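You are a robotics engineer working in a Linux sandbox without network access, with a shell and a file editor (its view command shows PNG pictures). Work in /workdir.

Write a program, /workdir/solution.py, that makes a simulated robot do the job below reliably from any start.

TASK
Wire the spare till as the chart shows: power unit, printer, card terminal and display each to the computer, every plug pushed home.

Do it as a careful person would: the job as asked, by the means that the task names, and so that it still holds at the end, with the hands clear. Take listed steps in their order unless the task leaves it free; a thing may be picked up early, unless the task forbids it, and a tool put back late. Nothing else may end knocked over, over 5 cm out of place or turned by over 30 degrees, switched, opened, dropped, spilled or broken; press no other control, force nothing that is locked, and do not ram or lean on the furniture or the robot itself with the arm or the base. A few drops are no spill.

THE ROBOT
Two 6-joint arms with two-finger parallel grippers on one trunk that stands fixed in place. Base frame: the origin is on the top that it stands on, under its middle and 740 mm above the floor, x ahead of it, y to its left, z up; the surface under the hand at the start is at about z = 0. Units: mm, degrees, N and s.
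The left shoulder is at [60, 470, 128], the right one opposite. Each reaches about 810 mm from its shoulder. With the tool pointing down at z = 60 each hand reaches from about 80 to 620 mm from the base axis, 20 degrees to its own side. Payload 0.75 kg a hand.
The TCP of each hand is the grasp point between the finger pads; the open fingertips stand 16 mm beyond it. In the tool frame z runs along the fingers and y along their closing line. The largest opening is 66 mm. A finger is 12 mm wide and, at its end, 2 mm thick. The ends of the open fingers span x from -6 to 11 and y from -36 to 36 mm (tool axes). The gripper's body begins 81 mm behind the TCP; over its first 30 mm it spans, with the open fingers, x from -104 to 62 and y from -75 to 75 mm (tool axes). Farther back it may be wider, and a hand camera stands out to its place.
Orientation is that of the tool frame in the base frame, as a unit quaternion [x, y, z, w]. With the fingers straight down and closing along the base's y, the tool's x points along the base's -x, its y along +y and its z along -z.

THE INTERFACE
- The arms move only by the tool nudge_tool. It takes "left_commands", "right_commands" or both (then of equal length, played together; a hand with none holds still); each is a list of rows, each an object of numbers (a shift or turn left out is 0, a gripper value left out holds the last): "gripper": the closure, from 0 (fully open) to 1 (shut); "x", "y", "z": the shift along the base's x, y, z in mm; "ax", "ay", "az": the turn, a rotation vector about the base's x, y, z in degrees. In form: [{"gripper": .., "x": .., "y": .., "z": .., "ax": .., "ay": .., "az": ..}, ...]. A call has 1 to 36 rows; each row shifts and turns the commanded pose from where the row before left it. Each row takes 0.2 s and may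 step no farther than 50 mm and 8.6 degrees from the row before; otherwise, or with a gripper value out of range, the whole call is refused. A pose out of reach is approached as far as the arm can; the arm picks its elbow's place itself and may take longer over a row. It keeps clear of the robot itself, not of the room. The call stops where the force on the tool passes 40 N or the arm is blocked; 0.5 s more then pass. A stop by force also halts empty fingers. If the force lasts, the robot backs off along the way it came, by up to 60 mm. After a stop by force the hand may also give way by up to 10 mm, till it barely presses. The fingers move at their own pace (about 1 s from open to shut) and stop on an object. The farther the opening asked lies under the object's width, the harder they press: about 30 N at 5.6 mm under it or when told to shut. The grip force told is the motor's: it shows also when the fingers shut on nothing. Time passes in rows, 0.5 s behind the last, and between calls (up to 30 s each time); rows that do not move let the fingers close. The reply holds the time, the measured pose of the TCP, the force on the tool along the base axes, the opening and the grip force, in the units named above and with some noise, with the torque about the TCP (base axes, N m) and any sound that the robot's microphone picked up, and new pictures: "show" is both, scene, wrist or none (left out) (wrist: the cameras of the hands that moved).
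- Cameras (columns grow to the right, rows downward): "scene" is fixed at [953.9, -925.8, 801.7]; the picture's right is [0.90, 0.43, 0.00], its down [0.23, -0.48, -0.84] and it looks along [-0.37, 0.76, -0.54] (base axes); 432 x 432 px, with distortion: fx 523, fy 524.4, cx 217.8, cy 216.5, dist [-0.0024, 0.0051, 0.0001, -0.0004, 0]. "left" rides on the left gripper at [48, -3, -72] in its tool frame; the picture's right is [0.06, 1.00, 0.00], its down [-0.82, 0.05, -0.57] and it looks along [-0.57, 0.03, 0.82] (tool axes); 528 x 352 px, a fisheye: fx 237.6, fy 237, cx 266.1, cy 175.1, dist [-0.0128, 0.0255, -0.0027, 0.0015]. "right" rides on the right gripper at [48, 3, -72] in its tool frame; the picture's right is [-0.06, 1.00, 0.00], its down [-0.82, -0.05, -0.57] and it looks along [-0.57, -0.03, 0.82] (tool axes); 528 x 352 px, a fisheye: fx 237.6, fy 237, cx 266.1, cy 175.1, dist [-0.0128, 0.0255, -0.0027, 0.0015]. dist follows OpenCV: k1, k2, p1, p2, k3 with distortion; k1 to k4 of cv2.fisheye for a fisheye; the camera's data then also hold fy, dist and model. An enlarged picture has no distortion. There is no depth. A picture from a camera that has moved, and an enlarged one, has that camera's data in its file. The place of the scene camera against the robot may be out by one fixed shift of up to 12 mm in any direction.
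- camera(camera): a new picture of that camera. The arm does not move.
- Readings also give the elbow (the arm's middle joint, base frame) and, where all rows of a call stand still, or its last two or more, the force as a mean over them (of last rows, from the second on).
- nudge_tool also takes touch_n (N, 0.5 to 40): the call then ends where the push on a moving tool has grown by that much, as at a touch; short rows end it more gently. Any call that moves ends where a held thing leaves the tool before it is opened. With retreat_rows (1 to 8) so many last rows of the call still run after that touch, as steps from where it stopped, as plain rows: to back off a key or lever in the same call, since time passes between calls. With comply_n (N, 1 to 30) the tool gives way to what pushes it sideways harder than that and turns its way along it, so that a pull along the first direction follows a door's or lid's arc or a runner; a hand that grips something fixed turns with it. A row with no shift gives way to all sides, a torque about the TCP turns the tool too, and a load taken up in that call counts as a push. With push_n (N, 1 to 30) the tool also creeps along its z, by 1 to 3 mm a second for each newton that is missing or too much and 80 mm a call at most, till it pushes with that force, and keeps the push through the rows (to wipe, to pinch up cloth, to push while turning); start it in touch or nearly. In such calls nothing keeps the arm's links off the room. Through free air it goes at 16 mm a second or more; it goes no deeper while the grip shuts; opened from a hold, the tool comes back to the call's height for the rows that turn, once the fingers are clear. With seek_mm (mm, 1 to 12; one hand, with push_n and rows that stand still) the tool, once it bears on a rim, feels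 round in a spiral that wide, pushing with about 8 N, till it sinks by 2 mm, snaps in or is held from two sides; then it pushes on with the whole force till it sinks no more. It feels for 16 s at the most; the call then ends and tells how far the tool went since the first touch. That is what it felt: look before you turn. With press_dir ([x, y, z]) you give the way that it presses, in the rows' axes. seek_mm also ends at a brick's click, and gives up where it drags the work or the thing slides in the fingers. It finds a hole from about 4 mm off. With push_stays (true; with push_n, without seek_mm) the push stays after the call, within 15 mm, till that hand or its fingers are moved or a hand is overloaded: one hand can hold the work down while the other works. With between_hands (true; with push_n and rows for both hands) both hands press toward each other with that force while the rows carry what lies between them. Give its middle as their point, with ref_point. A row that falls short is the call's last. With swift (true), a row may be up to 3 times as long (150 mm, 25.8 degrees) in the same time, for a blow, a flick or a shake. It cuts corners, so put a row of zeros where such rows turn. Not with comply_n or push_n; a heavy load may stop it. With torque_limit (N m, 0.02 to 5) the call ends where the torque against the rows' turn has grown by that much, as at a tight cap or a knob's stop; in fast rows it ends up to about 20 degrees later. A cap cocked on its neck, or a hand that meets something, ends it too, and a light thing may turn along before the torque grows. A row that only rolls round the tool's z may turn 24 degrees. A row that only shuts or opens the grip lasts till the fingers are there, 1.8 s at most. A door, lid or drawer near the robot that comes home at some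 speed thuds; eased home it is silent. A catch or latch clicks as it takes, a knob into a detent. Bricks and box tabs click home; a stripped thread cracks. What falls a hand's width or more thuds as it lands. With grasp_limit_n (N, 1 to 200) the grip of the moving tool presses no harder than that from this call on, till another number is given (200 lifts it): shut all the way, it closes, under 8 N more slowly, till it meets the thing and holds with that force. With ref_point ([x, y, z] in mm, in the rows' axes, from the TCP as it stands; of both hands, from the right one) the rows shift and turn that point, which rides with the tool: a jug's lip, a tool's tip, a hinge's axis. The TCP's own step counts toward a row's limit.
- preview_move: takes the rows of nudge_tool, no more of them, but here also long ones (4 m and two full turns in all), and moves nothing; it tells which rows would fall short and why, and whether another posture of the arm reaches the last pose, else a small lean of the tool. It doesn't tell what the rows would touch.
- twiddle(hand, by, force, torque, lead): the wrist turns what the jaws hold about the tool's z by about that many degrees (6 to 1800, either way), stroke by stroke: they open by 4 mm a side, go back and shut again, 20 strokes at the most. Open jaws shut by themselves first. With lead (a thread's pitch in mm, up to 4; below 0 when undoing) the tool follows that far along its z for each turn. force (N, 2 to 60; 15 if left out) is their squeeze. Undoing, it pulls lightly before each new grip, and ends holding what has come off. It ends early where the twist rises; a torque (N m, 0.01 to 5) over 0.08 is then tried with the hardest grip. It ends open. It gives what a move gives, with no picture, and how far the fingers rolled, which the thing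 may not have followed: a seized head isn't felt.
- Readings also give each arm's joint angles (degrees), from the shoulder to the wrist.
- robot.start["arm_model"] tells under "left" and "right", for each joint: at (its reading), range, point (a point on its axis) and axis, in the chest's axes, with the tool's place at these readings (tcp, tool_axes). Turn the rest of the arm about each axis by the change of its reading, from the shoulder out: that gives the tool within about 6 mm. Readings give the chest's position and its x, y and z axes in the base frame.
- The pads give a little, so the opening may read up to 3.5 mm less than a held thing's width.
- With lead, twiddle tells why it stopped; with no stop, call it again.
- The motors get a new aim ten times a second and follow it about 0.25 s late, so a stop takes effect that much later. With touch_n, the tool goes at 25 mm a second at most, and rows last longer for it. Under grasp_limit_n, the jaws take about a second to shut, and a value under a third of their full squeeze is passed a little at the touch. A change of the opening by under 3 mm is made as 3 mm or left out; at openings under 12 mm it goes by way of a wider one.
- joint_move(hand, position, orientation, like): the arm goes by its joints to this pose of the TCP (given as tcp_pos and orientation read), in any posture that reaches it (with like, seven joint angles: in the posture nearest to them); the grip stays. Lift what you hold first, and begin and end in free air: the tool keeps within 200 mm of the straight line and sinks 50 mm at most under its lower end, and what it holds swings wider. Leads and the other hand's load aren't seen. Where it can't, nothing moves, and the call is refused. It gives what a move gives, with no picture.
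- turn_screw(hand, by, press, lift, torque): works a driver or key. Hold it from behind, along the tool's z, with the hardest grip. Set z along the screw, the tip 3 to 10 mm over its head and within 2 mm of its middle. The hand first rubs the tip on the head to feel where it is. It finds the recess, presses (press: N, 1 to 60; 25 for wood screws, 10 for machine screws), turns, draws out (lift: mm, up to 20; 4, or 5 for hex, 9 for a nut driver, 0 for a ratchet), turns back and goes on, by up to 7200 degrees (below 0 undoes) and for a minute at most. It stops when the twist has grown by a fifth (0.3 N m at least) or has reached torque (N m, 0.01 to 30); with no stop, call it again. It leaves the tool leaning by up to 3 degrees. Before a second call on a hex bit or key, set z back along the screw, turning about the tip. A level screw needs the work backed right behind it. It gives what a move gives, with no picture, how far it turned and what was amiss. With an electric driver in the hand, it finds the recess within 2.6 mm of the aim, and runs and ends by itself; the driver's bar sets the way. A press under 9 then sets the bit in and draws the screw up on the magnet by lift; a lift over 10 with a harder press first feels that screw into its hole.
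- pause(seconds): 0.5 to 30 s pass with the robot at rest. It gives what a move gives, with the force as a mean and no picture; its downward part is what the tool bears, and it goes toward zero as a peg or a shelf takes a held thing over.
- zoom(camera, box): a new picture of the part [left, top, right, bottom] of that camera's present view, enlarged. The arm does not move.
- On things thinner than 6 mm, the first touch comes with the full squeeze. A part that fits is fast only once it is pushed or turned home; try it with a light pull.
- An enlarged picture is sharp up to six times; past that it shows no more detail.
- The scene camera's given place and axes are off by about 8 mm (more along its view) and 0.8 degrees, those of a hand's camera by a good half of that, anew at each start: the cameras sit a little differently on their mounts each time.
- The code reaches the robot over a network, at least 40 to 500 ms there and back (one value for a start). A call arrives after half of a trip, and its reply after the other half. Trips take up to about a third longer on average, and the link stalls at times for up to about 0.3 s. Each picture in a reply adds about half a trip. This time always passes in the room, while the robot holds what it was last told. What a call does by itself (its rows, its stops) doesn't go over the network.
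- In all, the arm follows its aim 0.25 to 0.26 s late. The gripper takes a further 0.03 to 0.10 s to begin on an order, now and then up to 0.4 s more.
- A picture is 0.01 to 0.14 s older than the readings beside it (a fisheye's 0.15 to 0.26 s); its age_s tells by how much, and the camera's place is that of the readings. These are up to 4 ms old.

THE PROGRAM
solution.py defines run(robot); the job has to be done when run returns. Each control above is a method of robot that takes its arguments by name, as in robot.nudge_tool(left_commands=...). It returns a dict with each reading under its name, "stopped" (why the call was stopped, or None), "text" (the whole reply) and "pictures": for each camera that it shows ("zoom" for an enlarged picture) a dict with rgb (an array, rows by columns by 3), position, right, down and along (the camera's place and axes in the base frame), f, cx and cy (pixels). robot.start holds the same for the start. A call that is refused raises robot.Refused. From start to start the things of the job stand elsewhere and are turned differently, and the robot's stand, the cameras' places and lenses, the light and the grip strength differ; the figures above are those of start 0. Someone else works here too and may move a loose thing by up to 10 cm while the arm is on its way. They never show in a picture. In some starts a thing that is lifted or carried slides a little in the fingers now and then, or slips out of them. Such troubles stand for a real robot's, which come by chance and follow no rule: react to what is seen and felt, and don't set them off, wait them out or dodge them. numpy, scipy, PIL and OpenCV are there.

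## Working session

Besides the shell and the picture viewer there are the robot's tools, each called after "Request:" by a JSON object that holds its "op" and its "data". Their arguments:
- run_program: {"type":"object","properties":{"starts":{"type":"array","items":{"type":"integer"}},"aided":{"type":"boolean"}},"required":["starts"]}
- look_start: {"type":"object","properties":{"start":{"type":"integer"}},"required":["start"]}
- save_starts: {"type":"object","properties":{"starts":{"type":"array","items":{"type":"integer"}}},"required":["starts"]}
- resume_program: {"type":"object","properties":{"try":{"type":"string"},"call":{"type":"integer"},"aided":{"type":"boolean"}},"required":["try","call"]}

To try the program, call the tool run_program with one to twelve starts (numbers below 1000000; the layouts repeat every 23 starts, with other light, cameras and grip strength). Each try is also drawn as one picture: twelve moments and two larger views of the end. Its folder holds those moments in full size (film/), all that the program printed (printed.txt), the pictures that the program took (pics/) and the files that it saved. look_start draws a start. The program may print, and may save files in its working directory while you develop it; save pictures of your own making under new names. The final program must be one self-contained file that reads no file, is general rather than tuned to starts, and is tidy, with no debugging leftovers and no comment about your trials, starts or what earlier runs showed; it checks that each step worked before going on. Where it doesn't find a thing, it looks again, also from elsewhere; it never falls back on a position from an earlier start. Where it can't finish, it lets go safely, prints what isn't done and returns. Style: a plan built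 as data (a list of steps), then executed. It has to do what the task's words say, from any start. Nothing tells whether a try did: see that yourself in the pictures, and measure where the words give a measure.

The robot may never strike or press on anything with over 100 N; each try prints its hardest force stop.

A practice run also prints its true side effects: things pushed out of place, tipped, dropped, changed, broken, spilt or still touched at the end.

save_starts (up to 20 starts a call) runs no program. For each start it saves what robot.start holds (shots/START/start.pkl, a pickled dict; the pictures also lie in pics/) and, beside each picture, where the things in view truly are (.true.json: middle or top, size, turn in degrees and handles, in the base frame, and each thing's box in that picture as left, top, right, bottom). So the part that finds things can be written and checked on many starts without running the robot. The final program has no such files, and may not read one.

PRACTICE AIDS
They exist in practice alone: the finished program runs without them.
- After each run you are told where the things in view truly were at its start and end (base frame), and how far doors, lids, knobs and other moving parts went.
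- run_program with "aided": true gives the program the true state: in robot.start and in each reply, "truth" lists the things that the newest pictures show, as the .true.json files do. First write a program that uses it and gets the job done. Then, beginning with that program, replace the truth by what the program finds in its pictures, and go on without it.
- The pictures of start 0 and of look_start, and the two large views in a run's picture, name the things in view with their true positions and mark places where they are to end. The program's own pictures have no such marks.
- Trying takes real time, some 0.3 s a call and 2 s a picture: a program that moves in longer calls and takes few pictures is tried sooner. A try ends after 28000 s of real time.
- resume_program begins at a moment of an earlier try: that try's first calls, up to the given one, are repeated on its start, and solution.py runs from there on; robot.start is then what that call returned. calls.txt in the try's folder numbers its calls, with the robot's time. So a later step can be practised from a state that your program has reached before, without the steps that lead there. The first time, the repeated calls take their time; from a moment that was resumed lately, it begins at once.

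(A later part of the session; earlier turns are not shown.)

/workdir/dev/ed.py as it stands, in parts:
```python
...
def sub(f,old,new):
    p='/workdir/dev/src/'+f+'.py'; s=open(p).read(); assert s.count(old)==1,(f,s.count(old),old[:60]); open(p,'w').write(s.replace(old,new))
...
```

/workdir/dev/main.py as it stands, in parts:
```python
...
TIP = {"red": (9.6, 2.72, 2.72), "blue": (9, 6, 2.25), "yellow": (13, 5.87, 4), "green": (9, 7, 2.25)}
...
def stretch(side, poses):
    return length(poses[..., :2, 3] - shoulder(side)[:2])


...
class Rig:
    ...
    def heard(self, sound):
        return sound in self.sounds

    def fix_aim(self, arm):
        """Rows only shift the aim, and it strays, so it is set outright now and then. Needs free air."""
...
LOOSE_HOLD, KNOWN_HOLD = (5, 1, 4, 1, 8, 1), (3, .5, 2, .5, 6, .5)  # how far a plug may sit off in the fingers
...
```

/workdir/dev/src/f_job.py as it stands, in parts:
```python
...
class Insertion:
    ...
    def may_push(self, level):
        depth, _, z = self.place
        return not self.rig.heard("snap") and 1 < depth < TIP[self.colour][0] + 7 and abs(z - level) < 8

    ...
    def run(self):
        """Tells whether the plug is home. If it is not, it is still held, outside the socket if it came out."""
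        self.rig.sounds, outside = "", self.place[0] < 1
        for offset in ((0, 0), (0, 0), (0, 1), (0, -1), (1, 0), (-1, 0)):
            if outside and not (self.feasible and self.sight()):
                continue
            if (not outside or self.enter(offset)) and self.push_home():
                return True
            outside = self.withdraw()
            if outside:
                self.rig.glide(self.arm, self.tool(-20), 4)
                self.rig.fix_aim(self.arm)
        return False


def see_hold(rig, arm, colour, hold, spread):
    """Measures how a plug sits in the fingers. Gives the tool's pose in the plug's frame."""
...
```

```bash
cd /workdir/dev; sed -n 308,440p src/f_job.py; cat mk.sh final.sh; cat x4.py; ls ../ ; ls
```

```text
                    if length(np.cross(apply(inverse(rig.scene_pose), plug[:3, 3]), ray)) < 12:
                        bench.note(arm, view, fit_plug(view, colour, plug, (8, 8, 8, 2, 2, 5))[0][:3, 3], ray)
            bench.calibrate()

    def find_devices(self):
        """Looks along the row for the devices whose labels have not been seen yet."""
        bench = self.bench
        for y in (-290, 290, -190, 190):
            if len(bench.along) < 2 * len(COLOURS):
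                target = apply(bench.row, [0, y, SOCKET_Z + LABEL_UP])
                arm = min(self.rig.arms, key=lambda arm: length(target - shoulder(arm.side)))
                bench.note_labels(arm, self.look_at(target, arm))
        for colour in COLOURS:
            bench.sockets(colour)

    def find_chart(self, view=None):
        if view is None:
            self.park()
            view = self.rig.scene_view(apply(self.bench.chart, lattice((-140, 140), (-330, 330), (290, 330))))
        chart, members = find_series({colour: find_tags(view, colour) for colour in COLOURS}, TAG_PITCH, 12)
        if len(members) >= 3:
            self.bench.chart = chart @ shift(-3)

    def find_lead(self, colour, found):
        """Looks with the scene camera, then with the hands. Tells whether enough of a lead has been found."""
        bench = self.bench
        self.park()
        bench.calibrate()
        bench.forget_leads()
        bench.note_leads(bench.table_view(), colour, np.inf)
        known = np.r_[bench.cords[colour], bench.laid.get(colour, [apply(bench.row, [120, 0, 0])])]
        middle = known.mean(0)
        first = known[length(known - middle).argmax()]
        targets = [first, known[length(known - first).argmax()], middle]
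        sweep = apply(bench.row, lattice([120], range(-500, 501, 200), [0]))
        for count, target in enumerate([*targets, *sweep[np.argsort(length(sweep - middle))]]):
            if found() or count >= len(targets) and len(bench.cords[colour]) > 500:
                break
            bench.note_leads(self.look_at(target), colour, HAND_SIGHT)
        return found()

    def find_snags(self):
        """Sees which leads lie under others, or are wound round them."""
        self.park()
        view = self.bench.table_view()
        for colour in COLOURS:
            self.bench.forget_leads()
            self.bench.note_leads(view, colour, np.inf)
            self.snags[colour] = self.bench.snag(view, colour)
        DBG("snags", self.snags)

    # The chart

    def set_chart_aside(self):
        bench = self.bench
        if bench.chart is None:
            return
        self.find_chart()
        middle = apply(bench.row, [25, 0, 0])[0]
        rooms = [[arm_clearance([(chart, np.array([8, CHART_HALF, CHART_TOP]))], side,
                                joints_for(side, shift(middle, -20 * sign, 50) @ pointing_down(0)), 0)
                  for side, sign in SIDES.items()] for chart in (bench.chart, CHART_ASIDE)]
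        if min(rooms[0]) < min(10, *rooms[1]):
            if self.chart_home is None:
                self.chart_home = bench.chart
            self.carry_chart(CHART_ASIDE)

    def put_chart_back(self):
        if self.chart_home is not None:
            self.find_chart()
            self.carry_chart(self.chart_home)

    def chart_grip(self, arm, places):
        """A grip on the chart's top edge that the arm reaches at all these places."""
        y, lean = options(range(110, 191, 20), range(0, 66, 5))
        sign = SIDES[arm.side]
        grips = shift(0, sign * y, CHART_TOP - 8 - lean / 6) @ pointing_down(-90 * sign, -lean)
        tools = np.array([shift(z=z) @ place @ grips for place in places for z in (0, 50)])
        wrists = length(wrist_of(arm.side, tools)[..., :2])
        cost = (shortfall(arm.reach_room(tools), 30) + shortfall(arm.joint_room(joints_for(arm.side, tools)), 12)
                + shortfall(wrists - 60, 80)).max(0) + np.abs(y - 160) / 200 + np.abs(lean - 30) / 200
        return grips[cost.argmin()]

    def carry_chart(self, goal):
        """Lifts the chart a little with both hands and stands it at the goal."""
        rig, bench, start = self.rig, self.bench, self.bench.chart
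        grips = {arm: self.chart_grip(arm, (start, goal)) for arm in rig.arms}

        def swing(postures):
            rig.follow({arm: np.linspace(arm.joints, posture, 15)[1:] for arm, posture in postures.items()})

        def to_height(z, rows):
            rig.follow({arm: joints_for(arm.side, shift(z=np.linspace(0, z + grip[2, 3] - arm.pose[2, 3], rows)) @ arm.pose)
                        for arm, grip in grips.items()})

        def move(a, b, pace):
            step = step_between(a, b)
            t = np.linspace(0, 1, int(max(length(step[:3]), 3 * abs(step[5])) / pace) + 2)[1:]
            places = shift(*np.outer(step[:3], t)) @ a @ turn(Z, step[5] * t)
            rig.follow({arm: joints_for(arm.side, places @ grip) for arm, grip in grips.items()})

        clear, lifted = shift(z=50), shift(z=16)
        rig.open(rig.arms, FULL_GAP)
        above = {arm: joints_for(arm.side, clear @ start @ grip) for arm, grip in grips.items()}
        swing({arm: np.r_[arm.rest[0], joints[1:]] for arm, joints in above.items()})
        swing(above)
        try:
            move(clear @ start, start, 8)
            rig.open(rig.arms, 0)
            if min(arm.gap for arm in rig.arms) < 0.8:
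                raise Trouble("the chart is not between the fingers")
            move(start, lifted @ start, 4)
            move(lifted @ start, lifted @ goal, 10)
            bench.chart = goal
        finally:
            for z, rows in ((0, 6), (50, 6)):
                with suppress(Trouble):
                    to_height(z, rows)
                rig.open(rig.arms, FULL_GAP)
            swing({arm: np.r_[arm.rest[0], arm.joints[1:]] for arm in rig.arms})
            swing({arm: arm.rest for arm in rig.arms})
        self.find_chart()
        if length(apply(bench.chart, [[0, -100, 0], [0, 100, 0]]) - apply(goal, [[0, -100, 0], [0, 100, 0]])).max() > 25:
            raise Trouble("the chart does not stand where it was put")

    # Whole leads

    def see_cord(self, colour, pinch):
        """Finds the piece to be pinched with the hand's camera. Gives how far off it is, and how high it lies."""
        bench, arm = self.bench, pinch.arm
        view = self.rig.hand_view(arm, arm.box_round(pinch.spot, 65))
        bench.hide_devices(view, 12)
        off_cord = cv2.distanceTransform(1 - view.coloured(colour), cv2.DIST_L2, 5) / view.scale_at(pinch.spot)
#!/bin/bash
# usage: mk.sh 'steps=4' | mk.sh "resume=('020_start0',123),only=True"
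cd /workdir/dev; cat src/*.py > main.py; python -c "import main" || exit 1
cat > /workdir/solution.py <<F
import sys; sys.path.insert(0,'/workdir/dev')
import dbg
def run(robot): dbg.run(robot,$1)
F
#!/bin/bash
cd /workdir/dev; cat src/*.py | grep -v '^\s*DBG(' > /workdir/solution.py; cd /workdir; python -c "import solution" && python -m pyflakes solution.py 2>/dev/null; grep -c DBG solution.py; wc -l solution.py
import dbg
arm,socket,hold=dbg.ARGS; rig=F.rig; bench=F.bench
I=Insertion(bench,arm,socket,hold); F.travel(arm, shift(z=15) @ I.tool(-24), 16, CARRY_Z)
def tr(tag):
    rig.hand_view(arm,arm.box_round(apply(I.pose,[-8,0,10]),36)); log('X',tag,untwist(inverse(I.pose)@arm.pose@I.tip),min(truth(I.colour),key=lambda t:abs(t[1]-I.pose[1,3])))
for p in (1,-2.5,1,-2.5):
    I.tilt=turn(Y,p); rig.sounds=''; I.sight(); log('X entered',p,I.enter((0,0))); tr('in')
    I.push_steadily(); rig.press(arm,arm.pose,I.tip,np.zeros(3)); tr('pushed')
    for f in (6,10,13,16,19,22,25):
        if I.place[0]<3: break
        rig.press(arm,arm.swung(I.tool(*I.place-[1,0,0]),I.tip),I.tip,-f*I.pose[:3,X]); log('X pull',f,I.place,(I.drag-arm.force)@I.pose[:3,:3])
    rig.glide(arm,I.tool(-20),4); rig.fix_aim(arm)
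dev
pics
runs
shots
solution.py
start0
v
__pycache__
cal.pkl
cal.py
cal2.py
cs.py
d.py
dbg.py
dims.py
e.py
e1.py
e2.py
ed.py
final.sh
fing.py
fr.npy
fr.py
fr2.py
fr3.py
g.sh
geo.py
h.py
ho.py
holds.pkl
hooks.py
in2.py
in3.py
in4.py
in5.py
in6.py
ins.py
j.py
kin.py
lay.py
lay2.py
main.py
mk.sh
old.py
p1.py
p2.py
pd.py
pics.py
pk.py
plan.py
plan.txt
pp.py
proto.py
pz.py
raw.py
s.py
sb.py
sp.pkl
sp.py
sp2.py
src
src_v1
src_v2
src_v3
src_v4
src_v5
t1.py
t2.py
t3.py
t4.py
tmp.py
tops.py
u.py
vis.py
wb.py
x1.py
x2.py
x3.py
x4.py
xi.py
z.py
```

```bash
cd /workdir/dev; diff src_v5/f_job.py src/f_job.py | head -250
```

```text
5a6
> GRIP_TOLERANCE = (1, 1.5, 1, 3, 2, 3)
15a17
>         self.drag, self.pushes, self.pitches = arm.force, 0, cycle((0, -2, 2, -4))
31c33
<         """The tool's pose for a place of the tip, pitched further where the arm would fall short."""
---
>         """The tool's pose for a place of the tip, pitched further where the elbow would be too straight to steer."""
33c35
<         return tools[np.minimum(self.arm.reach_room(tools), 1.5).argmax()]
---
>         return tools[np.minimum(self.arm.reach_room(tools), np.interp(depth, (-10, 3), (1.5, 9.5))).argmax()]
48c50
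<         seen = 0
---
>         seen, holds = 0, [self.hold]
51,54c53,56
<             if depth < -15:
<                 self.hold = see_hold(self.rig, self.arm, self.colour, self.hold, KNOWN_HOLD)
<                 if not self.feasible:
<                     return False
---
>             holds.append(see_hold(self.rig, self.arm, self.colour, holds[0], KNOWN_HOLD))
>             self.hold = medoid(holds)
>             if not self.feasible:
>                 return False
76,79c78,94
<     def push_home(self, pitch):
<         """Pushes ever harder, keeping the plug level and at last rocking it. Tells whether it snapped home."""
<         rig, arm, inward = self.rig, self.arm, self.pose[:3, X]
<         force, trim, level, rocking = 8.0, np.zeros(3), self.place[2], cycle((-2.5, 0, 2.5, 0))
---
>     def may_push(self, level):
>         depth, _, z = self.place
>         return not self.rig.heard("snap") and 1 < depth < TIP[self.colour][0] + 7 and abs(z - level) < 8
> 
>     def push_steadily(self):
>         """Pushes ever harder from the waist and the wrist, since a stretched arm drifts when its elbow is worked."""
>         level = self.place[2]
>         for force in (8, 12, 16, 19, 22, 25, 28):
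>             goal = self.arm.swung(self.tool(*self.place + [1, 0, 0]), self.tip)
>             if not self.may_push(level) or self.rig.press(self.arm, goal, self.tip, force * self.pose[:3, X]):
>                 return
>             DBG("push", force, untwist(inverse(self.pose) @ self.arm.pose @ self.tip), (self.drag - self.arm.force) @ self.pose[:3, :3], self.rig.sounds, "steady")
> 
>     def push_rocking(self, pitch):
>         """Pushes ever harder, keeping the plug level and at last rocking it."""
>         arm, inward, level, rocking = self.arm, self.pose[:3, X], self.place[2], cycle((-2.5, 0, 2.5, 0))
>         force, trim = 8.0, np.zeros(3)
80a96,97
>             if not self.may_push(level):
>                 return
82,83d98
<             if rig.heard("snap") or not 1 < depth < TIP[self.colour][0] + 7 or abs(z - level) > 8:
<                 break
86,87c101,102
<             stopped = rig.press(arm, goal, self.tip, force * inward + trim)
<             DBG("push", force, untwist(inverse(self.pose) @ arm.pose @ self.tip), (self.drag - arm.force) @ self.pose[:3, :3], rig.sounds)
---
>             stopped = self.rig.press(arm, goal, self.tip, force * inward + trim)
>             DBG("push", force, untwist(inverse(self.pose) @ arm.pose @ self.tip), (self.drag - arm.force) @ self.pose[:3, :3], self.rig.sounds)
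93,94c108,117
<         rig.press(arm, arm.pose, self.tip, np.zeros(3))
<         return rig.heard("snap")
---
> 
>     def push_home(self):
>         """Pushes in another way each time. Tells whether the plug snapped home."""
>         self.pushes += 1
>         if self.pushes % 3 and stretch(self.arm.side, self.arm.pose) > 540:
>             self.push_steadily()
>         else:
>             self.push_rocking(next(self.pitches))
>         self.rig.press(self.arm, self.arm.pose, self.tip, np.zeros(3))
>         return self.rig.heard("snap")
105,106c128,129
<         self.rig.sounds, outside = "", True
<         for y, z, pitch in ((0, 0, 0), (0, 0, -2), (0, 1, 2), (0, -1, -4), (1, 0, 0), (-1, 0, 4)):
---
>         self.rig.sounds, outside = "", self.place[0] < 1
>         for offset in ((0, 0), (0, 0), (0, 1), (0, -1), (1, 0), (-1, 0)):
109c132
<             if (not outside or self.enter((y, z))) and self.push_home(pitch):
---
>             if (not outside or self.enter(offset)) and self.push_home():
138a162
>         self.doubtful = set()  # sockets in which a plug may have been left without a snap
474a499,501
>             if bench.overhangs(colour):
>                 self.tug(colour, apply(bench.row, [-1e5, 0, 0]))
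>                 continue
476c503
<             if bend is not None and not bench.overhangs(colour):
---
>             if bend is not None:
541c568
<         rig.settle(arm, self.gripping_as_seen(arm, colour, seen, grip), PAD, (1, 1.5, 1, 3, 2, 3))
---
>         rig.settle(arm, self.gripping_as_seen(arm, colour, seen, grip), PAD, GRIP_TOLERANCE)
565,572c592,632
<         if insertion.run():
<             self.bench.filled.add(socket)
<         elif insertion.place[0] < 0:
<             return False
<         self.release(arm)
<         if socket not in self.bench.filled:
<             raise Trouble("the plug sticks in its socket without having snapped home")
<         return True
---
>         return self.insert(insertion)
> 
>     def insert(self, insertion):
>         self.doubtful.add(insertion.socket)
>         home = insertion.run()
>         if home or insertion.place[0] > 0:
>             self.release(insertion.arm)
>             if not home:
>                 raise Trouble("the plug sticks in its socket without having snapped home")
>             self.bench.filled.add(insertion.socket)
>         self.doubtful.discard(insertion.socket)
>         return home
> 
>     def reseat(self, socket):
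>         """Looks whether a plug has been left in a socket, and pushes it home unless it sits flush."""
>         rig, bench, colour = self.rig, self.bench, socket.colour
>         _, arm, lean, _ = min(entry_choices(bench, socket), key=lambda choice: choice[0])
>         grip = Grip(REAR, 0, lean, 0, 0)
>         rig.open([arm], FULL_GAP)
>         self.travel(arm, shift(z=HOVER) @ gripping(colour, bench.seated_pose(socket), grip), floor=CARRY_Z)
>         rig.play({arm: [arm.aim]})
>         view = rig.hand_view(arm, arm.box_round(bench.socket_pose(socket)[:3, 3], 55))
>         seated = fit_label(view, colour, bench.socket_pose(socket), (8, 8, 8, .3, .3, .3))[0] @ shift(-BODY[colour][0])
>         plug, _, share = max((fit_plug(view, colour, seated @ shift(-out), (6, 1, 1e-3, 1, 1, 3)) for out in (0, 4, 8)),
>                              key=lambda fit: fit[2])
>         out = -(inverse(seated) @ plug)[0, 3]
>         DBG("reseat", out, share, seated, plug)
>         if share < 0.4 or out > TIP[colour][0]:
>             self.doubtful.discard(socket)
>         elif out < 1.8:
>             self.doubtful.discard(socket)
>             bench.filled.add(socket)
>         else:
>             rig.open([arm], jaw_gap(colour, grip))
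>             rig.settle(arm, self.gripping_as_seen(arm, colour, plug, grip), PAD, GRIP_TOLERANCE)
>             rig.open([arm], 0)
>             insertion = Insertion(bench, arm, socket, inverse(plug) @ arm.pose)
>             insertion.pose = plug @ shift(out + BODY[colour][0])
>             insertion.pose[:3, :3] = seated[:3, :3]
>             if not self.insert(insertion):
>                 raise Trouble("the plug has come out again")
583a644,645
>         for socket in self.doubtful & set(bench.sockets(colour)):
>             self.reseat(socket)
```

```bash
cd /workdir/dev; cat ed.py; cat > e.py <<'E'
from ed import *
sub('f_job','''    def may_push(self, level):
        depth, _, z = self.place
        return not self.rig.heard("snap") and 1 < depth < TIP[self.colour][0] + 7 and abs(z - level) < 8
''','''    def may_push(self, level, drift):
        depth, _, z = self.place
        return not self.rig.heard("snap") and 1 < depth < TIP[self.colour][0] + 7 and abs(z - level) < drift
''')
sub('f_job','if not self.may_push(level) or self.rig.press','if not self.may_push(level, 4) or self.rig.press')
sub('f_job','''            if not self.may_push(level):
''','''            if not self.may_push(level, 8):
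''')
sub('f_job','if self.pushes % 3 and stretch(self.arm.side, self.arm.pose) > 540:','if self.pushes % 3 == 2 and stretch(self.arm.side, self.arm.pose) > 540:')
sub('f_job','''                self.rig.fix_aim(self.arm)
        return False''','''                self.rig.fix_aim(self.arm)
                self.hold = see_hold(self.rig, self.arm, self.colour, self.hold, LOOSE_HOLD)
        return False''')
E
python e.py; ./mk.sh ''; cat dbg.py; cat s.py
```

```text
import re
def sub(f,old,new):
    p='/workdir/dev/src/'+f+'.py'; s=open(p).read(); assert s.count(old)==1,(f,s.count(old),old[:60]); open(p,'w').write(s.replace(old,new))
def redef(f,name,new):
    "replace a whole def (method or function)"
    p='/workdir/dev/src/'+f+'.py'; L=open(p).read().split('\n'); I=[i for i,l in enumerate(L) if re.match(r'(    )?def '+re.escape(name)+r'[(,)]',l)]; assert len(I)==1,(name,I); i=I[0]
    ind=len(L[i])-len(L[i].lstrip()); j=i+1
    while j<len(L) and (not L[j].strip() or len(L[j])-len(L[j].lstrip())>ind): j+=1
    k=j
    while not L[k-1].strip(): k-=1
    L[i:(k if new.strip() else j)]=new.strip('\n').split('\n') if new.strip() else []; open(p,'w').write('\n'.join(L))
"""dev wrapper: logging, checkpoints"""
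import sys,os,pickle,zlib,time,traceback,glob,json,numpy as np,cv2
import main as M
np.set_printoptions(precision=1,suppress=True,linewidth=200)
class Proxy:
    def __init__(s,robot,n=0): s._r=robot; s.start=robot.start; s.Refused=robot.Refused; s.n=n; s.last=robot.start; s.truth=None
    def __getattr__(s,name):
        f=getattr(s._r,name)
        def g(**k):
            try: r=f(**k)
            except s.Refused as e: log('REFUSED',name,str(e)[:200]); raise
            s.n+=1
            if s.n>1800: raise SystemError('cap')
            if 'clock' in r: s.last=r
            if r.get('truth') and r.get('pictures'): s.truth=r['truth']
            if r.get('stopped') or r.get('heard'): log('  !',r.get('stopped') or '',r.get('heard',''))
            return r
        return g
P=None; F=None; OUT=None; LAG=[]; STEP=0
def fmt(a):
    if isinstance(a,np.ndarray) and a.shape==(4,4): return str(np.r_[a[:3,3],M.Rotation.from_matrix(a[:3,:3]).as_euler('xyz',degrees=True)])
    if isinstance(a,M.Arm): return a.side
    if isinstance(a,(float,np.floating)): return '%.2f'%a
    if isinstance(a,(list,tuple)): return '('+' '.join(map(fmt,a))+')'
    return str(a)
def log(*a):
    OUT.write('%d t%.0f '%(P.n,P.last.get('clock',0))+' '.join(' '.join(map(fmt,a)).split())+'\n'); OUT.flush()
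M.DBG=log; M.print=lambda *a:log('PRINT',*a)
def hook(obj,name,before=None,after=None):
    f=getattr(obj,name)
    def g(*a,**k):
        if before: before(*a,**k)
        r=f(*a,**k)
        if after: after(r,*a,**k)
        return r
    g.__name__=name; setattr(obj,name,g)
def saveview(v,name):
    cv2.imwrite(f'w{P.n:04d}_{name}.jpg',np.clip(v.img,0,255).astype(np.uint8)[...,::-1],[cv2.IMWRITE_JPEG_QUALITY,94,cv2.IMWRITE_JPEG_SAMPLING_FACTOR,cv2.IMWRITE_JPEG_SAMPLING_FACTOR_444])
    VIEWS[P.n]=dict(name=name,focal=v.focal,centre=v.centre,pose=v.pose,jpg=open(f'w{P.n:04d}_{name}.jpg','rb').read(),hidden=cv2.imencode('.png',v.hidden)[1]); os.remove(f'w{P.n:04d}_{name}.jpg')
VIEWS={}; CK={}
def checkpoint(what,*args):
    if "haul" in vars(F): return
    r=F.rig.robot; F.rig.robot=None
    CK[P.n]=zlib.compress(pickle.dumps((F,STEP,what,args)),1); F.rig.robot=r; log('CK',what)
def blank(p): return {**p,'rgb':np.zeros_like(p['rgb'])}
def truth(c):
    return [np.r_[t['centre'],M.wrap(t['yaw']+90),t.get('tilt',0)] for t in (P.truth or []) if t['name']==c+' plug']
def holdfmt(h):
    p=M.apply(h,M.PAD[:3,3]); return np.r_[p,np.degrees(np.arctan2(-h[0,2],-h[2,2])),np.degrees(h[1,2]),np.degrees(h[1,0])]
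def note(kind):
    def after(r,view,*a,**k):
        if P.n in VIEWS: VIEWS[P.n].setdefault('fits',[]).append((kind,a,r))
    return after
hook(M.Rig,'hand_view',after=lambda v,rig,arm,box:(saveview(v,arm.side),VIEWS[P.n].update(tool=arm.pose,gap=arm.gap)))
hook(M.Rig,'scene_view',after=lambda v,*a:saveview(v,'scene'))
hook(M.Rig,'follow',before=lambda rig,c,*a:LAG.append({arm.side:[arm.reading] for arm in c}),after=lambda r,rig,c,*a:[LAG[-1][arm.side].extend([arm.reading,arm.aim,np.array(c[arm])[-2:]-arm.offsets,arm.lag.copy(),P.n]) for arm in c])
WR=[]
hook(M.Rig,'call',after=lambda r,rig,c,**k:WR.append((P.n,c,r['stopped'],{a.side:(a.reading,a.aim.copy(),np.r_[a.force,r[a.side+'_ft_torque']],a.side+'_commands' in k or k.get('hand')==a.side,k.get('like')) for a in rig.arms})))
hook(M,'refine_plug',after=note('plug')); hook(M,'fit_socket',after=note('socket'))
exec(open('/workdir/dev/hooks.py').read())
def run(robot,resume=None,steps=None,only=False,exp=None):
    global P,F,OUT,STEP
    OUT=open('log.txt','w'); P=Proxy(robot); t0=time.time(); c0=time.process_time(); first=0
    try:
        if resume:
            d,n=resume; F,STEP,what,args=pickle.loads(zlib.decompress(pickle.load(open(glob.glob(f'/workdir/runs/{d}/ck.pkl')[0],'rb'))[n])); P.n=n; F.rig.robot=P; first=STEP
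            globals()['ARGS']=args; vars(F).setdefault('doubtful',set())
            if what!='step' and not exp:
                try: getattr(F,what)(*args); first+=1
                except M.Trouble as t: log('PRINT trouble',t); F.let_go()
        else:
            F=M.Fitter(P); F.rig.scene=blank(F.rig.scene)
            for arm in F.rig.arms: arm.lens=blank(arm.lens)
        for STEP in range(first,0 if only else steps or 22):
            plan=M.SURVEY+M.wiring_plan(F.snags,STEP>3 and F.bench.cramped)
            if STEP>=len(plan): break
            log('== STEP',STEP,plan[STEP][0]); checkpoint('step')
            if not F.attempt(*plan[STEP]): log('PRINT Not done')
        if exp: exec(open('/workdir/dev/'+exp).read(),{**vars(M),'F':F,'log':log,'truth':truth,'P':P})
        if not only: F.park(*F.rig.arms); F.bench.table_view()
    except Exception: log(traceback.format_exc())
    log('END real %.0f cpu %.0f filled %d'%(time.time()-t0,time.process_time()-c0,len(F.bench.filled)))
    pickle.dump(WR,open('wr.pkl','wb')); pickle.dump(CK,open('ck.pkl','wb')); pickle.dump(LAG,open('lag.pkl','wb')); N=list(VIEWS)
    for i in range(4): pickle.dump({n:VIEWS[n] for n in N[i::4]},open(f'views{i}.pkl','wb'))
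import sys,glob,re
for d in sorted(glob.glob('/workdir/runs/'+sys.argv[1]),key=lambda d:(d.split('_start')[0],int(d.split('start')[1]))):
    o=''
    for l in open(d+'/log.txt'):
        w=l.split()
        if len(w)<3: continue
        if w[2]=='==': o+=' |%s:'%w[4]
        elif w[2]=='PICK': o+=w[3][0]
        elif w[2]=='HAUL': o+=w[3][0].upper()
        elif w[2]=='LOOK': o+='?'
        elif w[2]=='withdraw': o+='w'
        elif w[2]=='PLUG': o+='I'
        elif w[2]=='push': f=w[3]; o+=('*'+f if 'snap' in l and '*' not in o.split('I')[-1] else '')
        elif w[2]=='!' and 'stopped' in l: o+='B' if 'blocked' in l else 'F' if 'force' in l else 'S'
        elif w[2]=='PRINT': o+='(%s %s)'%(w[0],'ND' if 'Not done' in l else l.split(': ',1)[-1].strip().replace('the ','')[:26])
        elif w[2].startswith('Traceback'): o+=' CRASH '+l[-200:]
        elif w[2]=='END': o+=' '+' '.join(w[:2]+w[4:5]+w[6:])
    print(d.split('start')[1],re.sub(r' \|\d+:(?= )','',o.replace('0:??????','0:')).replace(' |0:?????? |1: |2:',''))
```

```bash
cd /workdir/dev; cat src/e_grips.py
```

```text
# ------------------------------------------------------------------------------------ choosing grips

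PAD = shift(3.5, 0, 12)  # the middle of what the fingertips grip, in the tool's frame
REAR = -9.0  # where a plug is gripped to be pushed in, from its middle
HOVER = 42.0
SAG = 2.5  # how far a plug's tip dips as the arm gives under the push
UNREADY = 1.5  # the cost of a plug that has to be moved before it can be plugged in
SPOT_AXES = range(-195, -44, 15), range(-300, 301, 15), range(-110, 111, 10)  # x, y and yaw before a socket

# How the hand stands to a plug. Roll and skew only serve to reach it: the jaws turn the plug as they shut.
Grip = namedtuple("Grip", "along heading lean roll skew")
# How a socket is served: the arm, its wrist's roll, the leans with their costs, and the cost of each spot.
Entry = namedtuple("Entry", "arm roll leans readiness")
Move = namedtuple("Move", "arm socket plug grip spots")  # with no spots, the plug goes into its socket


def jaw_gap(colour, grip):
    return 2 * BODY[colour][1] + 13 + np.abs(grip.skew) / 3


def above_table(tool, gap, room=1.3):
    """The pose, raised as far as keeps the fingertips off the table."""
    lowest = apply(tool, finger_rings(gap)[:, 0].reshape(-1, 3))[..., 2].min(-1)
    return shift(z=np.maximum(room - lowest, 0)) @ tool


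def gripping(colour, plug, grip):
    """The tool's pose to take a plug that lies on the table."""
    tool = plug @ shift(grip.along) @ turn(Z, grip.skew) @ turn(X, grip.roll) @ pointing_down(grip.heading, grip.lean)
    return above_table(tool @ inverse(PAD), 2 * BODY[colour][1] + 10)


def hold_of(colour, grip):
    """The tool's pose in the frame of the plug, once the jaws have shut."""
    return shift(z=-LYING_Z) @ gripping(colour, shift(z=LYING_Z), grip._replace(roll=0, skew=0))


def tip_of(colour):
    return shift(BODY[colour][0] + TIP[colour][0])


def options(*choices):
    return np.array(list(product(*choices)), float).T


def shortfall(room, enough):
    """A cost that grows from 0 at enough room to 1 at none, and steeply beyond."""
    return np.maximum(1 - room / enough, 0) ** 2 + 10 * np.maximum(-room / enough, 0)


def best_entry(bench, arm, socket, hold):
    """How a held plug is best tilted about its tip to go in, what that costs, and the wrist's roll there."""
    pitch, roll = options(range(-6, 7), range(-20, 21, 5) if socket.colour == "red" else [0])
    tilts = turn(Y, pitch - SAG) @ turn(X, roll)
    outside, home = (bench.socket_pose(socket) @ shift(depth) @ tilts @ inverse(tip_of(socket.colour)) @ hold
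                     for depth in (-1, TIP[socket.colour][0]))
    joints = joints_for(arm.side, home)
    room = arm_clearance(bench.obstacles(), arm.side, joints, 2 * BODY[socket.colour][1])
    cost = (shortfall(room, 6) + shortfall(arm.reach_room(outside), 8) + shortfall(arm.joint_room(joints) - 1, 6)
            + (pitch / 3) ** 2 + np.abs(roll) / 50)
    return cost.min(), tilts[cost.argmin()], joints[cost.argmin(), 5]


def entry_choices(bench, socket):
    """For each arm and each lean of its grip: the cost of serving a socket, that arm and lean, and the wrist's roll."""
    for arm, lean in product(bench.rig.arms, range(-20, 15, 2)):
        cost, _, roll = best_entry(bench, arm, socket, hold_of(socket.colour, Grip(REAR, 0, lean, 0, 0)))
        yield cost + abs(lean) / 100, arm, lean, roll


def sprung(plugs, mates, side):
    """Plugs that lie free, turned as far as their springy cord turns them against the table's friction."""
    chord = (plugs - mates)[..., :2, 3]
    splay = 1.35 * np.degrees(np.arcsin(np.clip((length(chord) - LEAD_WIDTH) / 400, 0, 1)))
    off = wrap(bearing(chord) + side * (splay - 90) - yaw_of(plugs))
    return plugs @ turn(Z, off - np.clip(off, -25, 25))


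def nearness(tree, points, reach):
    """From 1 on one of the tree's points to 0 that far from all of them."""
    return np.maximum(1 - tree.query(points[..., :2], distance_upper_bound=np.max(reach))[0] / reach, 0) ** 2


class Router:
    """Finds the next move that brings a lead's plugs nearer to their sockets. Costs count in extra moves."""

    def __init__(self, bench, colour, chance):
        self.bench, self.colour, self.chance = bench, colour, chance
        self.boxes = bench.obstacles()
        left, right = bench.sockets(colour)
        self.mate, self.side = {left: right, right: left}, {left: 1, right: -1}
        self.entries = {socket: self.find_entry(socket) for socket in (left, right) if socket not in bench.filled}
        self.others = bench.clutter(colour)

    def strain(self, arm, tool):
        """Joint angles for a pose near the table, and the cost of being close to the arm's limits there."""
        joints = joints_for(arm.side, tool)
        reach = arm.reach_room(shift(z=15) @ tool) - 2
        return joints, 0.5 * (shortfall(reach, 14) + shortfall(arm.joint_room(joints) - 1, 6))

    def crowding(self, arm, joints):
        return 0.5 * shortfall(arm_clearance(self.boxes, arm.side, joints, 2 * BODY[self.colour][1] + 18) - 2, 8)

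    def find_entry(self, socket):
        choices = list(entry_choices(self.bench, socket))
        least, arm, best, roll = min(choices, key=lambda choice: choice[0])
        if least > 4:
            raise Trouble("neither hand reaches the socket")
        leans = {lean: cost - least for cost, its, lean, _ in choices if its is arm and cost < least + 0.5}
        x, y, yaw = np.meshgrid(*SPOT_AXES, indexing="ij")
        spots = self.bench.socket_pose(socket) @ flat(x, y, LYING_Z - SOCKET_Z, yaw)
        readiness = np.full(x.shape, UNREADY)
        for lean in {best, min(leans)}:
            joints, cost = self.strain(arm, gripping(self.colour, spots, Grip(REAR, 0, lean, 0, 0)))
            cost += leans[lean]
            better = (cost < readiness) & (np.abs(joints[..., 5] - roll) < 150)
            cost[better] += self.crowding(arm, joints[better])
            readiness[better] = np.minimum(cost, readiness)[better]
        return Entry(arm, roll, leans, gaussian_filter(readiness, (0.7, 0.7, 1.2)))

    def clutter(self, plugs):
        points = apply(plugs, lattice((-26, REAR, 6, 22), [0], [0]))
        return nearness(self.others, points, [22, 36, 26, 20]) @ [0.6, 2.5, 1, 0.5]

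    def to_go(self, socket, plugs):
        """The cost of getting a plug that lies like this into its socket."""
        entry, local = self.entries[socket], inverse(self.bench.socket_pose(socket)) @ plugs.reshape(-1, 4, 4)
        x, y, yaw = place = local[:, 0, 3], local[:, 1, 3], yaw_of(local)
        index = [(value - axis.start) / axis.step for value, axis in zip(place, SPOT_AXES)]
        cost = map_coordinates(entry.readiness, index, order=1, cval=UNREADY) + np.hypot(x + 70, y) / 600 + np.abs(yaw) / 400
        beyond = np.maximum(stretch(entry.arm.side, plugs) - 650, 0)
        return cost.reshape(plugs.shape[:-2]) + beyond / 80 + self.clutter(plugs)

    def afterwards(self, first, plugs):
        """The same for the lead's other plug, once the first is in."""
        second, seated = self.mate[first], self.bench.seated_pose(first)
        local = apply(inverse(seated), plugs[..., :3, 3])
        hemmed_in = np.clip((55 - self.side[second] * local[..., 1]) / 35, 0, 1.5)
        dragged = np.maximum(length(local) - 260, 0) / 100
        return self.to_go(second, sprung(plugs, seated, self.side[second])) + hemmed_in + dragged

    def outlook(self, plugs):
        """The cost of finishing the lead, with its loose plugs given by their sockets."""
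        if len(plugs) == 1:
            (socket, plug), = plugs.items()
            return self.afterwards(self.mate[socket], plug)
        return np.minimum(*(self.to_go(a, plugs[a]) + self.afterwards(a, plugs[b]) for a, b in permutations(plugs)))

    def lay_costs(self, lays):
        return self.outlook({socket: lays @ shift(0, side * LEAD_WIDTH / 2, LYING_Z) for socket, side in self.side.items()})

    def loose_plugs(self):
        """The loose plugs by their sockets, such that the lead does not cross itself."""
        def crossing(plugs):
            return sum(side * apply(inverse(a), b[:3, 3])[1] for side, a, b in zip((1, -1), plugs, plugs[::-1]))

        return dict(zip(self.entries, min(permutations(self.bench.plugs), key=crossing)))

    def spots(self, socket):
        """Places to put a socket's plug down, with their costs."""
        plugs, mate, side = self.loose_plugs(), self.mate[socket], self.side[socket]
        x, y, yaw = options((62, 78, 95, 115, 140), range(-400, 401, 16), range(60, 301, 12))
        spots = self.bench.row @ flat(x, y, LYING_Z, yaw)
        spots = spots[clearance(self.boxes, apply(spots, [[-30, 0, 0], [0, 0, 0], [28, 0, 0]])) > 25]
        if mate in plugs:
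            cost = self.outlook({socket: sprung(spots, plugs[mate], side), mate: sprung(plugs[mate], spots, -side)})
            cost += np.maximum(length((spots - plugs[mate])[:, :3, 3]) - 240, 0) / 100
        else:
            cost = self.outlook({socket: spots})
        cord, way = self.bench.cords[self.colour], inverse(plugs[socket]) @ spots
        own = cKDTree(cord[length(cord - plugs[socket][:3, 3]) > 40, :2])
        cost += 0.4 * nearness(own, spots[:, :3, 3], 30) + length(way[:, :3, 3]) / 1000 + np.abs(yaw_of(way)) / 800
        return spots, cost + self.chance(len(spots))

    def set_down(self, arm, hold, wrist_roll, spots, spot_costs):
        """The best pose in which to let go of a held plug, with its cost."""
        rolls = np.array([0, -12, 12, -24, 24])
        tools = above_table(spots[:, None] @ turn(X, rolls) @ hold, 2 * BODY[self.colour][1] + 10, 2)
        joints, cost = self.strain(arm, tools)
        cost += spot_costs[:, None] + (rolls / 40) ** 2 + shortfall(170 - np.abs(joints[..., 5] - wrist_roll), 20)
        best = np.argsort(cost, axis=None)[:150]
        cost = cost.ravel()[best] + self.crowding(arm, joints.reshape(-1, 6)[best])
        return cost.min(), tools.reshape(-1, 4, 4)[best[cost.argmin()]]

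    def best_grip(self, arm, plug, along, heading, lean):
        roll, skew = options((0, -5, 5, -10, 10), (0, -9, 9, -18, 18, -27, 27))
        joints, cost = self.strain(arm, gripping(self.colour, plug, Grip(along, heading, lean, roll, skew)))
        cost += self.crowding(arm, joints) + 0.3 * (roll / 10) ** 2 + 0.2 * (skew / 18) ** 2
        i = cost.argmin()
        return cost[i] + self.chance(1)[0], Grip(along, heading, lean, roll[i], skew[i]), joints[i, 5]

    def moves(self, socket, plugs, detour):
        """The ways to take a socket's plug, to plug it in or to put it elsewhere, each with its cost."""
        entry, plug, mate = self.entries[socket], plugs[socket], self.mate[socket]
        rest = self.afterwards(socket, plugs[mate]) if mate in plugs else 0
        for lean, extra in entry.leans.items():
            cost, grip, roll = self.best_grip(entry.arm, plug, REAR, 0, lean)
            if cost < 0.6 + detour and abs(roll - entry.roll) < 190:
                yield cost + extra + rest + 0.6 * (grip.roll / 10) ** 2, Move(entry.arm, socket, plug, grip, None)
        spots = self.spots(socket)
        for arm, heading, lean in product(self.bench.rig.arms, (0, 180), (-37, -25, -12, 0, 12, 25, 37)):
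            cost, grip, roll = self.best_grip(arm, plug, -2, heading, lean)
            if cost < 1:
                onward = self.set_down(arm, hold_of(self.colour, grip), roll, *spots)[0]
                if onward < 12:
                    yield detour + cost + onward + 0.25 * (lean / 37) ** 2, Move(arm, socket, plug, grip, spots)

    def next_move(self, detour):
        """The best move, given the cost of one that does not plug in."""
        plugs = self.loose_plugs()
        moves = [move for socket in plugs for move in self.moves(socket, plugs, detour)]
        return min(moves, key=lambda move: move[0])[1] if moves else None


# ------------------------------------------------------------------------------------- carrying leads

FINGERTIP, PINCH_GAP = shift(3.5, 0, 16), 18.0

# In the frame of a slack lead, which is between its plugs: its points, and the way of its bend as it is laid.
SLACK_LEAD = np.r_[lattice(range(25, -201, -15), (-25, 25), [0]), lattice([-222], (-15, 15), [0])]
LAYING = shift([38, 38, -20, -90, -148, -194, -220, -BEND_BACK], 0, [305, 250, 218, 180, 138, 90, 45, 8])
LIFTING = shift([0, 0, 25, 70, 110], 0, [0, HOVER, 140, 230, 305])  # from where the bend lay

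# A hold on a cord: where, how its normal is turned from the lead's heading, how the hand stands, and the lift.
Pinch = namedtuple("Pinch", "cost arm spot off heading lean lift")
Haul = namedtuple("Haul", "cost pinch lay swing laying final")


def cheapest(hauls):
    return min((haul for haul in hauls if haul.cost < 12), key=lambda haul: haul.cost, default=None)


def within_reach(arm, tools):
    """The poses, tilted about the fingertips towards the shoulder as far as the arm's reach demands."""
    points = (tools @ FINGERTIP)[..., :3, 3]
    pivot = flat(*np.moveaxis(points, -1, 0), bearing(points - shoulder(arm.side)))
    local, tilt = inverse(pivot) @ tools, np.zeros(tools.shape[:-2])
    for _ in range(14):
        tilt += np.clip((14 - arm.reach_room(pivot @ turn(Y, -tilt) @ local)) / 3.7, 0, 8)
    return pivot @ turn(Y, -tilt) @ local


def pinching(arm, places, heading, lean):
    """The tool's poses to hold a cord at these frames. It leans less once it is well off the table."""
    lean = lean * np.interp(places[..., 2, 3], (60, 250), (1, 0.25))
    return within_reach(arm, places @ pointing_down(heading, lean) @ inverse(FINGERTIP))


class Hauler:
    """Plans how a whole lead is lifted by its bend and laid down slack, clear of the others."""

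    def __init__(self, bench, colour, chance):
        self.bench, self.colour, self.chance = bench, colour, chance
        self.boxes, self.others = bench.obstacles(), bench.clutter(colour)

    def way_costs(self, arm, tools):
        """The cost of following poses, which run along the last of their axes."""
        joints = joints_for(arm.side, tools)
        steps = np.diff(joints, axis=-2)
        cost = 0.5 * (shortfall(arm.reach_room(tools), 8) + shortfall(arm.joint_room(joints) - 1, 8)
                      + shortfall(np.minimum(85 - np.abs(joints[..., 3]), joints[..., 4] - 25), 15)).max(-1)
        cost += 9 * (np.abs(steps).max((-1, -2), initial=0) > 90)
        fair = cost < 2
        passed = np.concatenate([joints, *(joints[..., 1:, :] - share * steps for share in (0.33, 0.67))], -2)[fair]
        cost[fair] += 0.5 * shortfall(arm_clearance(self.boxes, arm.side, passed, PINCH_GAP) - 3, 12).max(-1)
        return cost

    def pinch_costs(self, arm, lifts):
        """For the ways of lifting a cord, the costs and poses of each stand of the hand, and those stands."""
        heading, lean = options((-90, 90), range(-48, 49, 12))
        tools = pinching(arm, lifts[:, None], heading[:, None], lean[:, None])
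        roll = np.degrees(np.arcsin(tools[:, :, 0, 2, Y]))
        cluttered = nearness(self.others, apply(lifts[:, 0], lattice((-10, 0, 10), [0], [0])), 16).sum(-1)
        cost = self.way_costs(arm, tools) + (roll / 22) ** 4 + (roll / 40) ** 2 + 0.25 * (lean / 48) ** 2
        return cost + cluttered[:, None], tools, heading, lean

    def pieces(self, points):
        """About each of these points: the cord's middle, its bearing, and a cost if it is not a single line."""
        cord = self.bench.cords[self.colour]
        pieces = [cord[length(cord - point) < 12] for point in points]
        _, sizes, axes = np.linalg.svd([np.cov(piece.T, bias=True) + np.eye(3) / 9 for piece in pieces])
        return np.array([piece.mean(0) for piece in pieces]), bearing(axes[:, 0]), 3 * (sizes[:, 1] / sizes[:, 0]) ** 2

    def pinches(self, arm, bend):
        """The arm's best holds near the bend, with the camera on either side."""
        cord = self.bench.cords[self.colour]
        near = cord[length(cord - bend[:3, 3]) < 22]
        spots, bearings, extra = self.pieces(near[np.argsort(near @ bend[:3, Y])][::len(near) // 8 + 1])
        offs = (bearings - yaw_of(bend)) % 180 - 90
        lifts = flat(*spots.T[:2], 0, yaw_of(bend))[:, None] @ LIFTING @ turn(Z, offs)[:, None]
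        points, aloft = lifts[..., :3, 3], np.array([[0], [0], [0.5], [1], [1]])
        outward = (points - shoulder(arm.side)) * [1, 1, 0]
        points -= aloft * np.maximum(length(outward) - 670, 0)[..., None] * unit(outward)
        if self.bench.local(bend[:3, 3])[0] > 0:
            points += aloft * np.maximum(75 - self.bench.local(points)[..., :1], 0) * self.bench.row[:3, X]
        cost, tools, heading, lean = self.pinch_costs(arm, lifts)
        cost = np.where(cost < 1.5, cost, np.inf)
        cost += (extra + length(spots - bend[:3, 3]) / 80 + (offs / 100) ** 2 + self.chance(len(spots)))[:, None]
        for way in (-90, 90):
            i, j = np.unravel_index(np.where(heading == way, cost, np.inf).argmin(), cost.shape)
            if np.isfinite(cost[i, j]):
                yield Pinch(cost[i, j], arm, spots[i], offs[i], heading[j], lean[j], tools[i, j])

    def tugs(self, wanted):
        """Each arm's best way to draw the cord, held near a point, to open table on its own side."""
        bench, cord = self.bench, self.bench.cords[self.colour]
        cord = cord[bench.local(cord)[:, 0] < TABLE_FRONT - 8]
        for plug in bench.plugs:
            cord = cord[length(cord - plug[:3, 3]) > 45]
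        if len(cord) < 50:
            return
        spots, bearings, extra = self.pieces(cord[::len(cord) // 70 + 1])
        x = bench.local(spots)[:, :1]
        inward = np.clip(x + 115 - bench.local(wanted)[0], 90, 140) - x
        for arm in bench.rig.arms:
            along = np.clip(bench.local(shoulder(arm.side) / 2)[1] - bench.local(wanted)[1], -70, 70)
            steps = shift(inward * [0, 0, 0.5, 1, 1], along * np.array([0, 0, 0, 1, 1]), [0, HOVER, 60, 60, 8])
            places = bench.row @ steps @ inverse(bench.row) @ flat(*spots.T[:2], 0, bearings + 90)[:, None]
            cost, tools, heading, lean = self.pinch_costs(arm, places)
            cost = np.where(cost < 1.5, cost, np.inf)
            cost += (extra + length(spots - wanted) / 150 + self.chance(len(spots)))[:, None]
            i, j = np.unravel_index(cost.argmin(), cost.shape)
            pinch = Pinch(cost[i, j], arm, spots[i], 0, heading[j], lean[j], tools[i, j, :2])
            yield Haul(pinch.cost, pinch, None, tools[i, j, 2:4], tools[i, j, 4:], False)

    def lays(self):
        """Places where the lead can lie, with the cost of what it lies on and of hanging over the edge."""
        x, y, yaw = options(range(-220, 201, 15), range(-620, 621, 20), range(0, 360, 15))
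        lays = self.bench.row @ flat(x, y, 0, yaw)[(x > 0) | (np.abs(y) > ROW_HALF)]
        x, y, _ = np.moveaxis(self.bench.local(apply(lays, [[35, 0, 0], [-BEND_BACK, 0, 0]])), -1, 0)
        margins = np.minimum(TABLE_FRONT - x, TABLE_HALF - 25 - np.abs(y))
        fits = (margins > [92, -55]).all(1) & (x > -280).all(1)  # a plug over the edge would drag its lead down
        lays, overhang = lays[fits], np.maximum([130, 15] - margins[fits], 0).sum(1)
        points = apply(lays, SLACK_LEAD)
        free = (clearance(self.boxes, points) > 15) & (clearance(self.boxes, apply(lays, [[35, 0, 20]])) > 42)
        for side in SIDES:
            free &= length((points - shoulder(side))[..., :2]).min(1) > 140
        return lays[free], (overhang / 200 + nearness(self.others, points, 20).mean(1))[free]

    def swing(self, arm, ends):
        """The ends of a swing, raised so that the hanging plugs pass over the devices, and its cost."""
        ways = []
        for rise in (0, 40, 80, 120):
            raised = within_reach(arm, shift(z=rise) @ ends)
            joints = arm.course(*joints_for(arm.side, raised), 25)
            plugs = apply(tool_at(arm.side, joints), FINGERTIP[None, :3, 3]) - [0, 0, BEND_BACK + 25]
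            room = min(arm_clearance(self.boxes, arm.side, joints, 0).min(), clearance(self.boxes, plugs).min() - 15)
            ways.append((0.3 * (shortfall(room, 20) + shortfall(arm.joint_room(joints).min(), 8)) + rise / 400, raised))
            if room > 20:
                break
        return min(ways, key=lambda way: way[0])

    def layings(self, pinch, lays, costs, final):
        """The best ways to lay the lead from this hold."""
        arm, best = pinch.arm, np.argsort(costs)[:80]
        places = lays[best, None] @ LAYING @ turn(Z, pinch.off)
        tangent = pointing_down(pinch.heading, pinch.lean)[Y, :3]
        for share in (1, 0.3):
            tools = pinching(arm, places, pinch.heading, share * pinch.lean)
            astray = (inverse(places) @ tools)[..., :3, :3] @ tangent
            cost = (pinch.cost + costs[best] + self.way_costs(arm, tools) + 0.5 * astray[:, -1, 2] ** 2
                    + (wrap(bearing(astray) - 90) ** 2).max(1) / 50 ** 2)
            for i in np.argsort(cost)[:6]:
                extra, swing = self.swing(arm, np.array([pinch.lift[-1], tools[i, 0]]))
                yield Haul(cost[i] + extra, pinch, lays[best[i]], swing, tools[i], final[best[i]])

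    def hauls(self, bend, goal_costs, relay_cost):
        """Ways straight to where the goal costs least, or to where the other hand can take the lead on."""
        lays, costs = self.lays()
        goals, bends = costs + goal_costs(lays) + self.chance(len(lays)), lays @ shift(-BEND_BACK)
        effort = {arm: sum((np.maximum(stretch(arm.side, T) - 600, 0) / 150) ** 4 + shortfall(stretch(arm.side, T) - 120, 100)
                           for T in (lays @ LAYING[0], bends)) for arm in self.bench.rig.arms}
        for arm, other in permutations(effort):
            pinches = list(self.pinches(arm, bend))
            shared = (effort[arm] < 1) & (stretch(other.side, bends) < 730) & bool(pinches)
            relayed = np.where(shared, costs + relay_cost + (goals + effort[other]).min(), np.inf)
            relayed[shared] += 1.5 * self.pinch_costs(other, bends[shared, None])[0].min(1)
            relayed += np.maximum(stretch(other.side, bends) - 600, 0) / 300 + nearness(self.others, bends[:, :3, 3], 40)
            for pinch in pinches:
                yield from self.layings(pinch, lays, np.minimum(goals, relayed) + effort[arm], goals < relayed)
```

Request:
{"op": "run_program", "data": {"starts": [200], "aided": true}}

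```text
start 200: the program ran to its end; ended at 1398 s after 881 calls; force stops 0; side effects: none; picture: runs/045_start200/film.png
truly, at the start (base frame, mm): red lead middle [466.0, 161.0, 3.0]; red plug middle [474.0, 25.0, 6.0], turned 157.0 degrees; red plug middle [430.0, 44.0, 6.0], turned 157.0 degrees; blue lead middle [536.0, 303.0, 3.0]; blue plug middle [547.0, 171.0, 6.0], turned 174.0 degrees; blue plug middle [499.0, 176.0, 6.0], turned 174.0 degrees; yellow lead middle [436.0, -219.0, 3.0]; yellow plug middle [459.0, -87.0, 6.0], turned 0.0 degrees; yellow plug middle [411.0, -88.0, 6.0], turned 0.0 degrees; green lead middle [538.0, -179.0, 3.0]; green plug middle [562.0, -49.0, 6.0], turned 0.0 degrees; green plug middle [514.0, -49.0, 6.0], turned 0.0 degrees; wiring chart middle [139.0, 6.0, 210.0], turned 92.0 degrees
truly, at the end (base frame, mm): red lead middle [506.0, -183.0, 15.0]; red plug middle [391.0, -310.0, 35.0], turned 91.0 degrees; red plug middle [391.0, -78.0, 35.0], turned 89.0 degrees; blue lead middle [514.0, -112.0, 18.0]; blue plug middle [391.0, -195.0, 36.0], turned 90.0 degrees; blue plug middle [391.0, -26.0, 36.0], turned 90.0 degrees; yellow lead middle [515.0, 100.0, 14.0]; yellow plug middle [389.0, 180.0, 36.0], turned 90.0 degrees; yellow plug middle [389.0, 26.0, 36.0], turned 90.0 degrees; green lead middle [510.0, 188.0, 17.0]; green plug middle [392.0, 299.0, 35.0], turned 88.0 degrees; green plug middle [391.0, 78.0, 36.0], turned 90.0 degrees
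```

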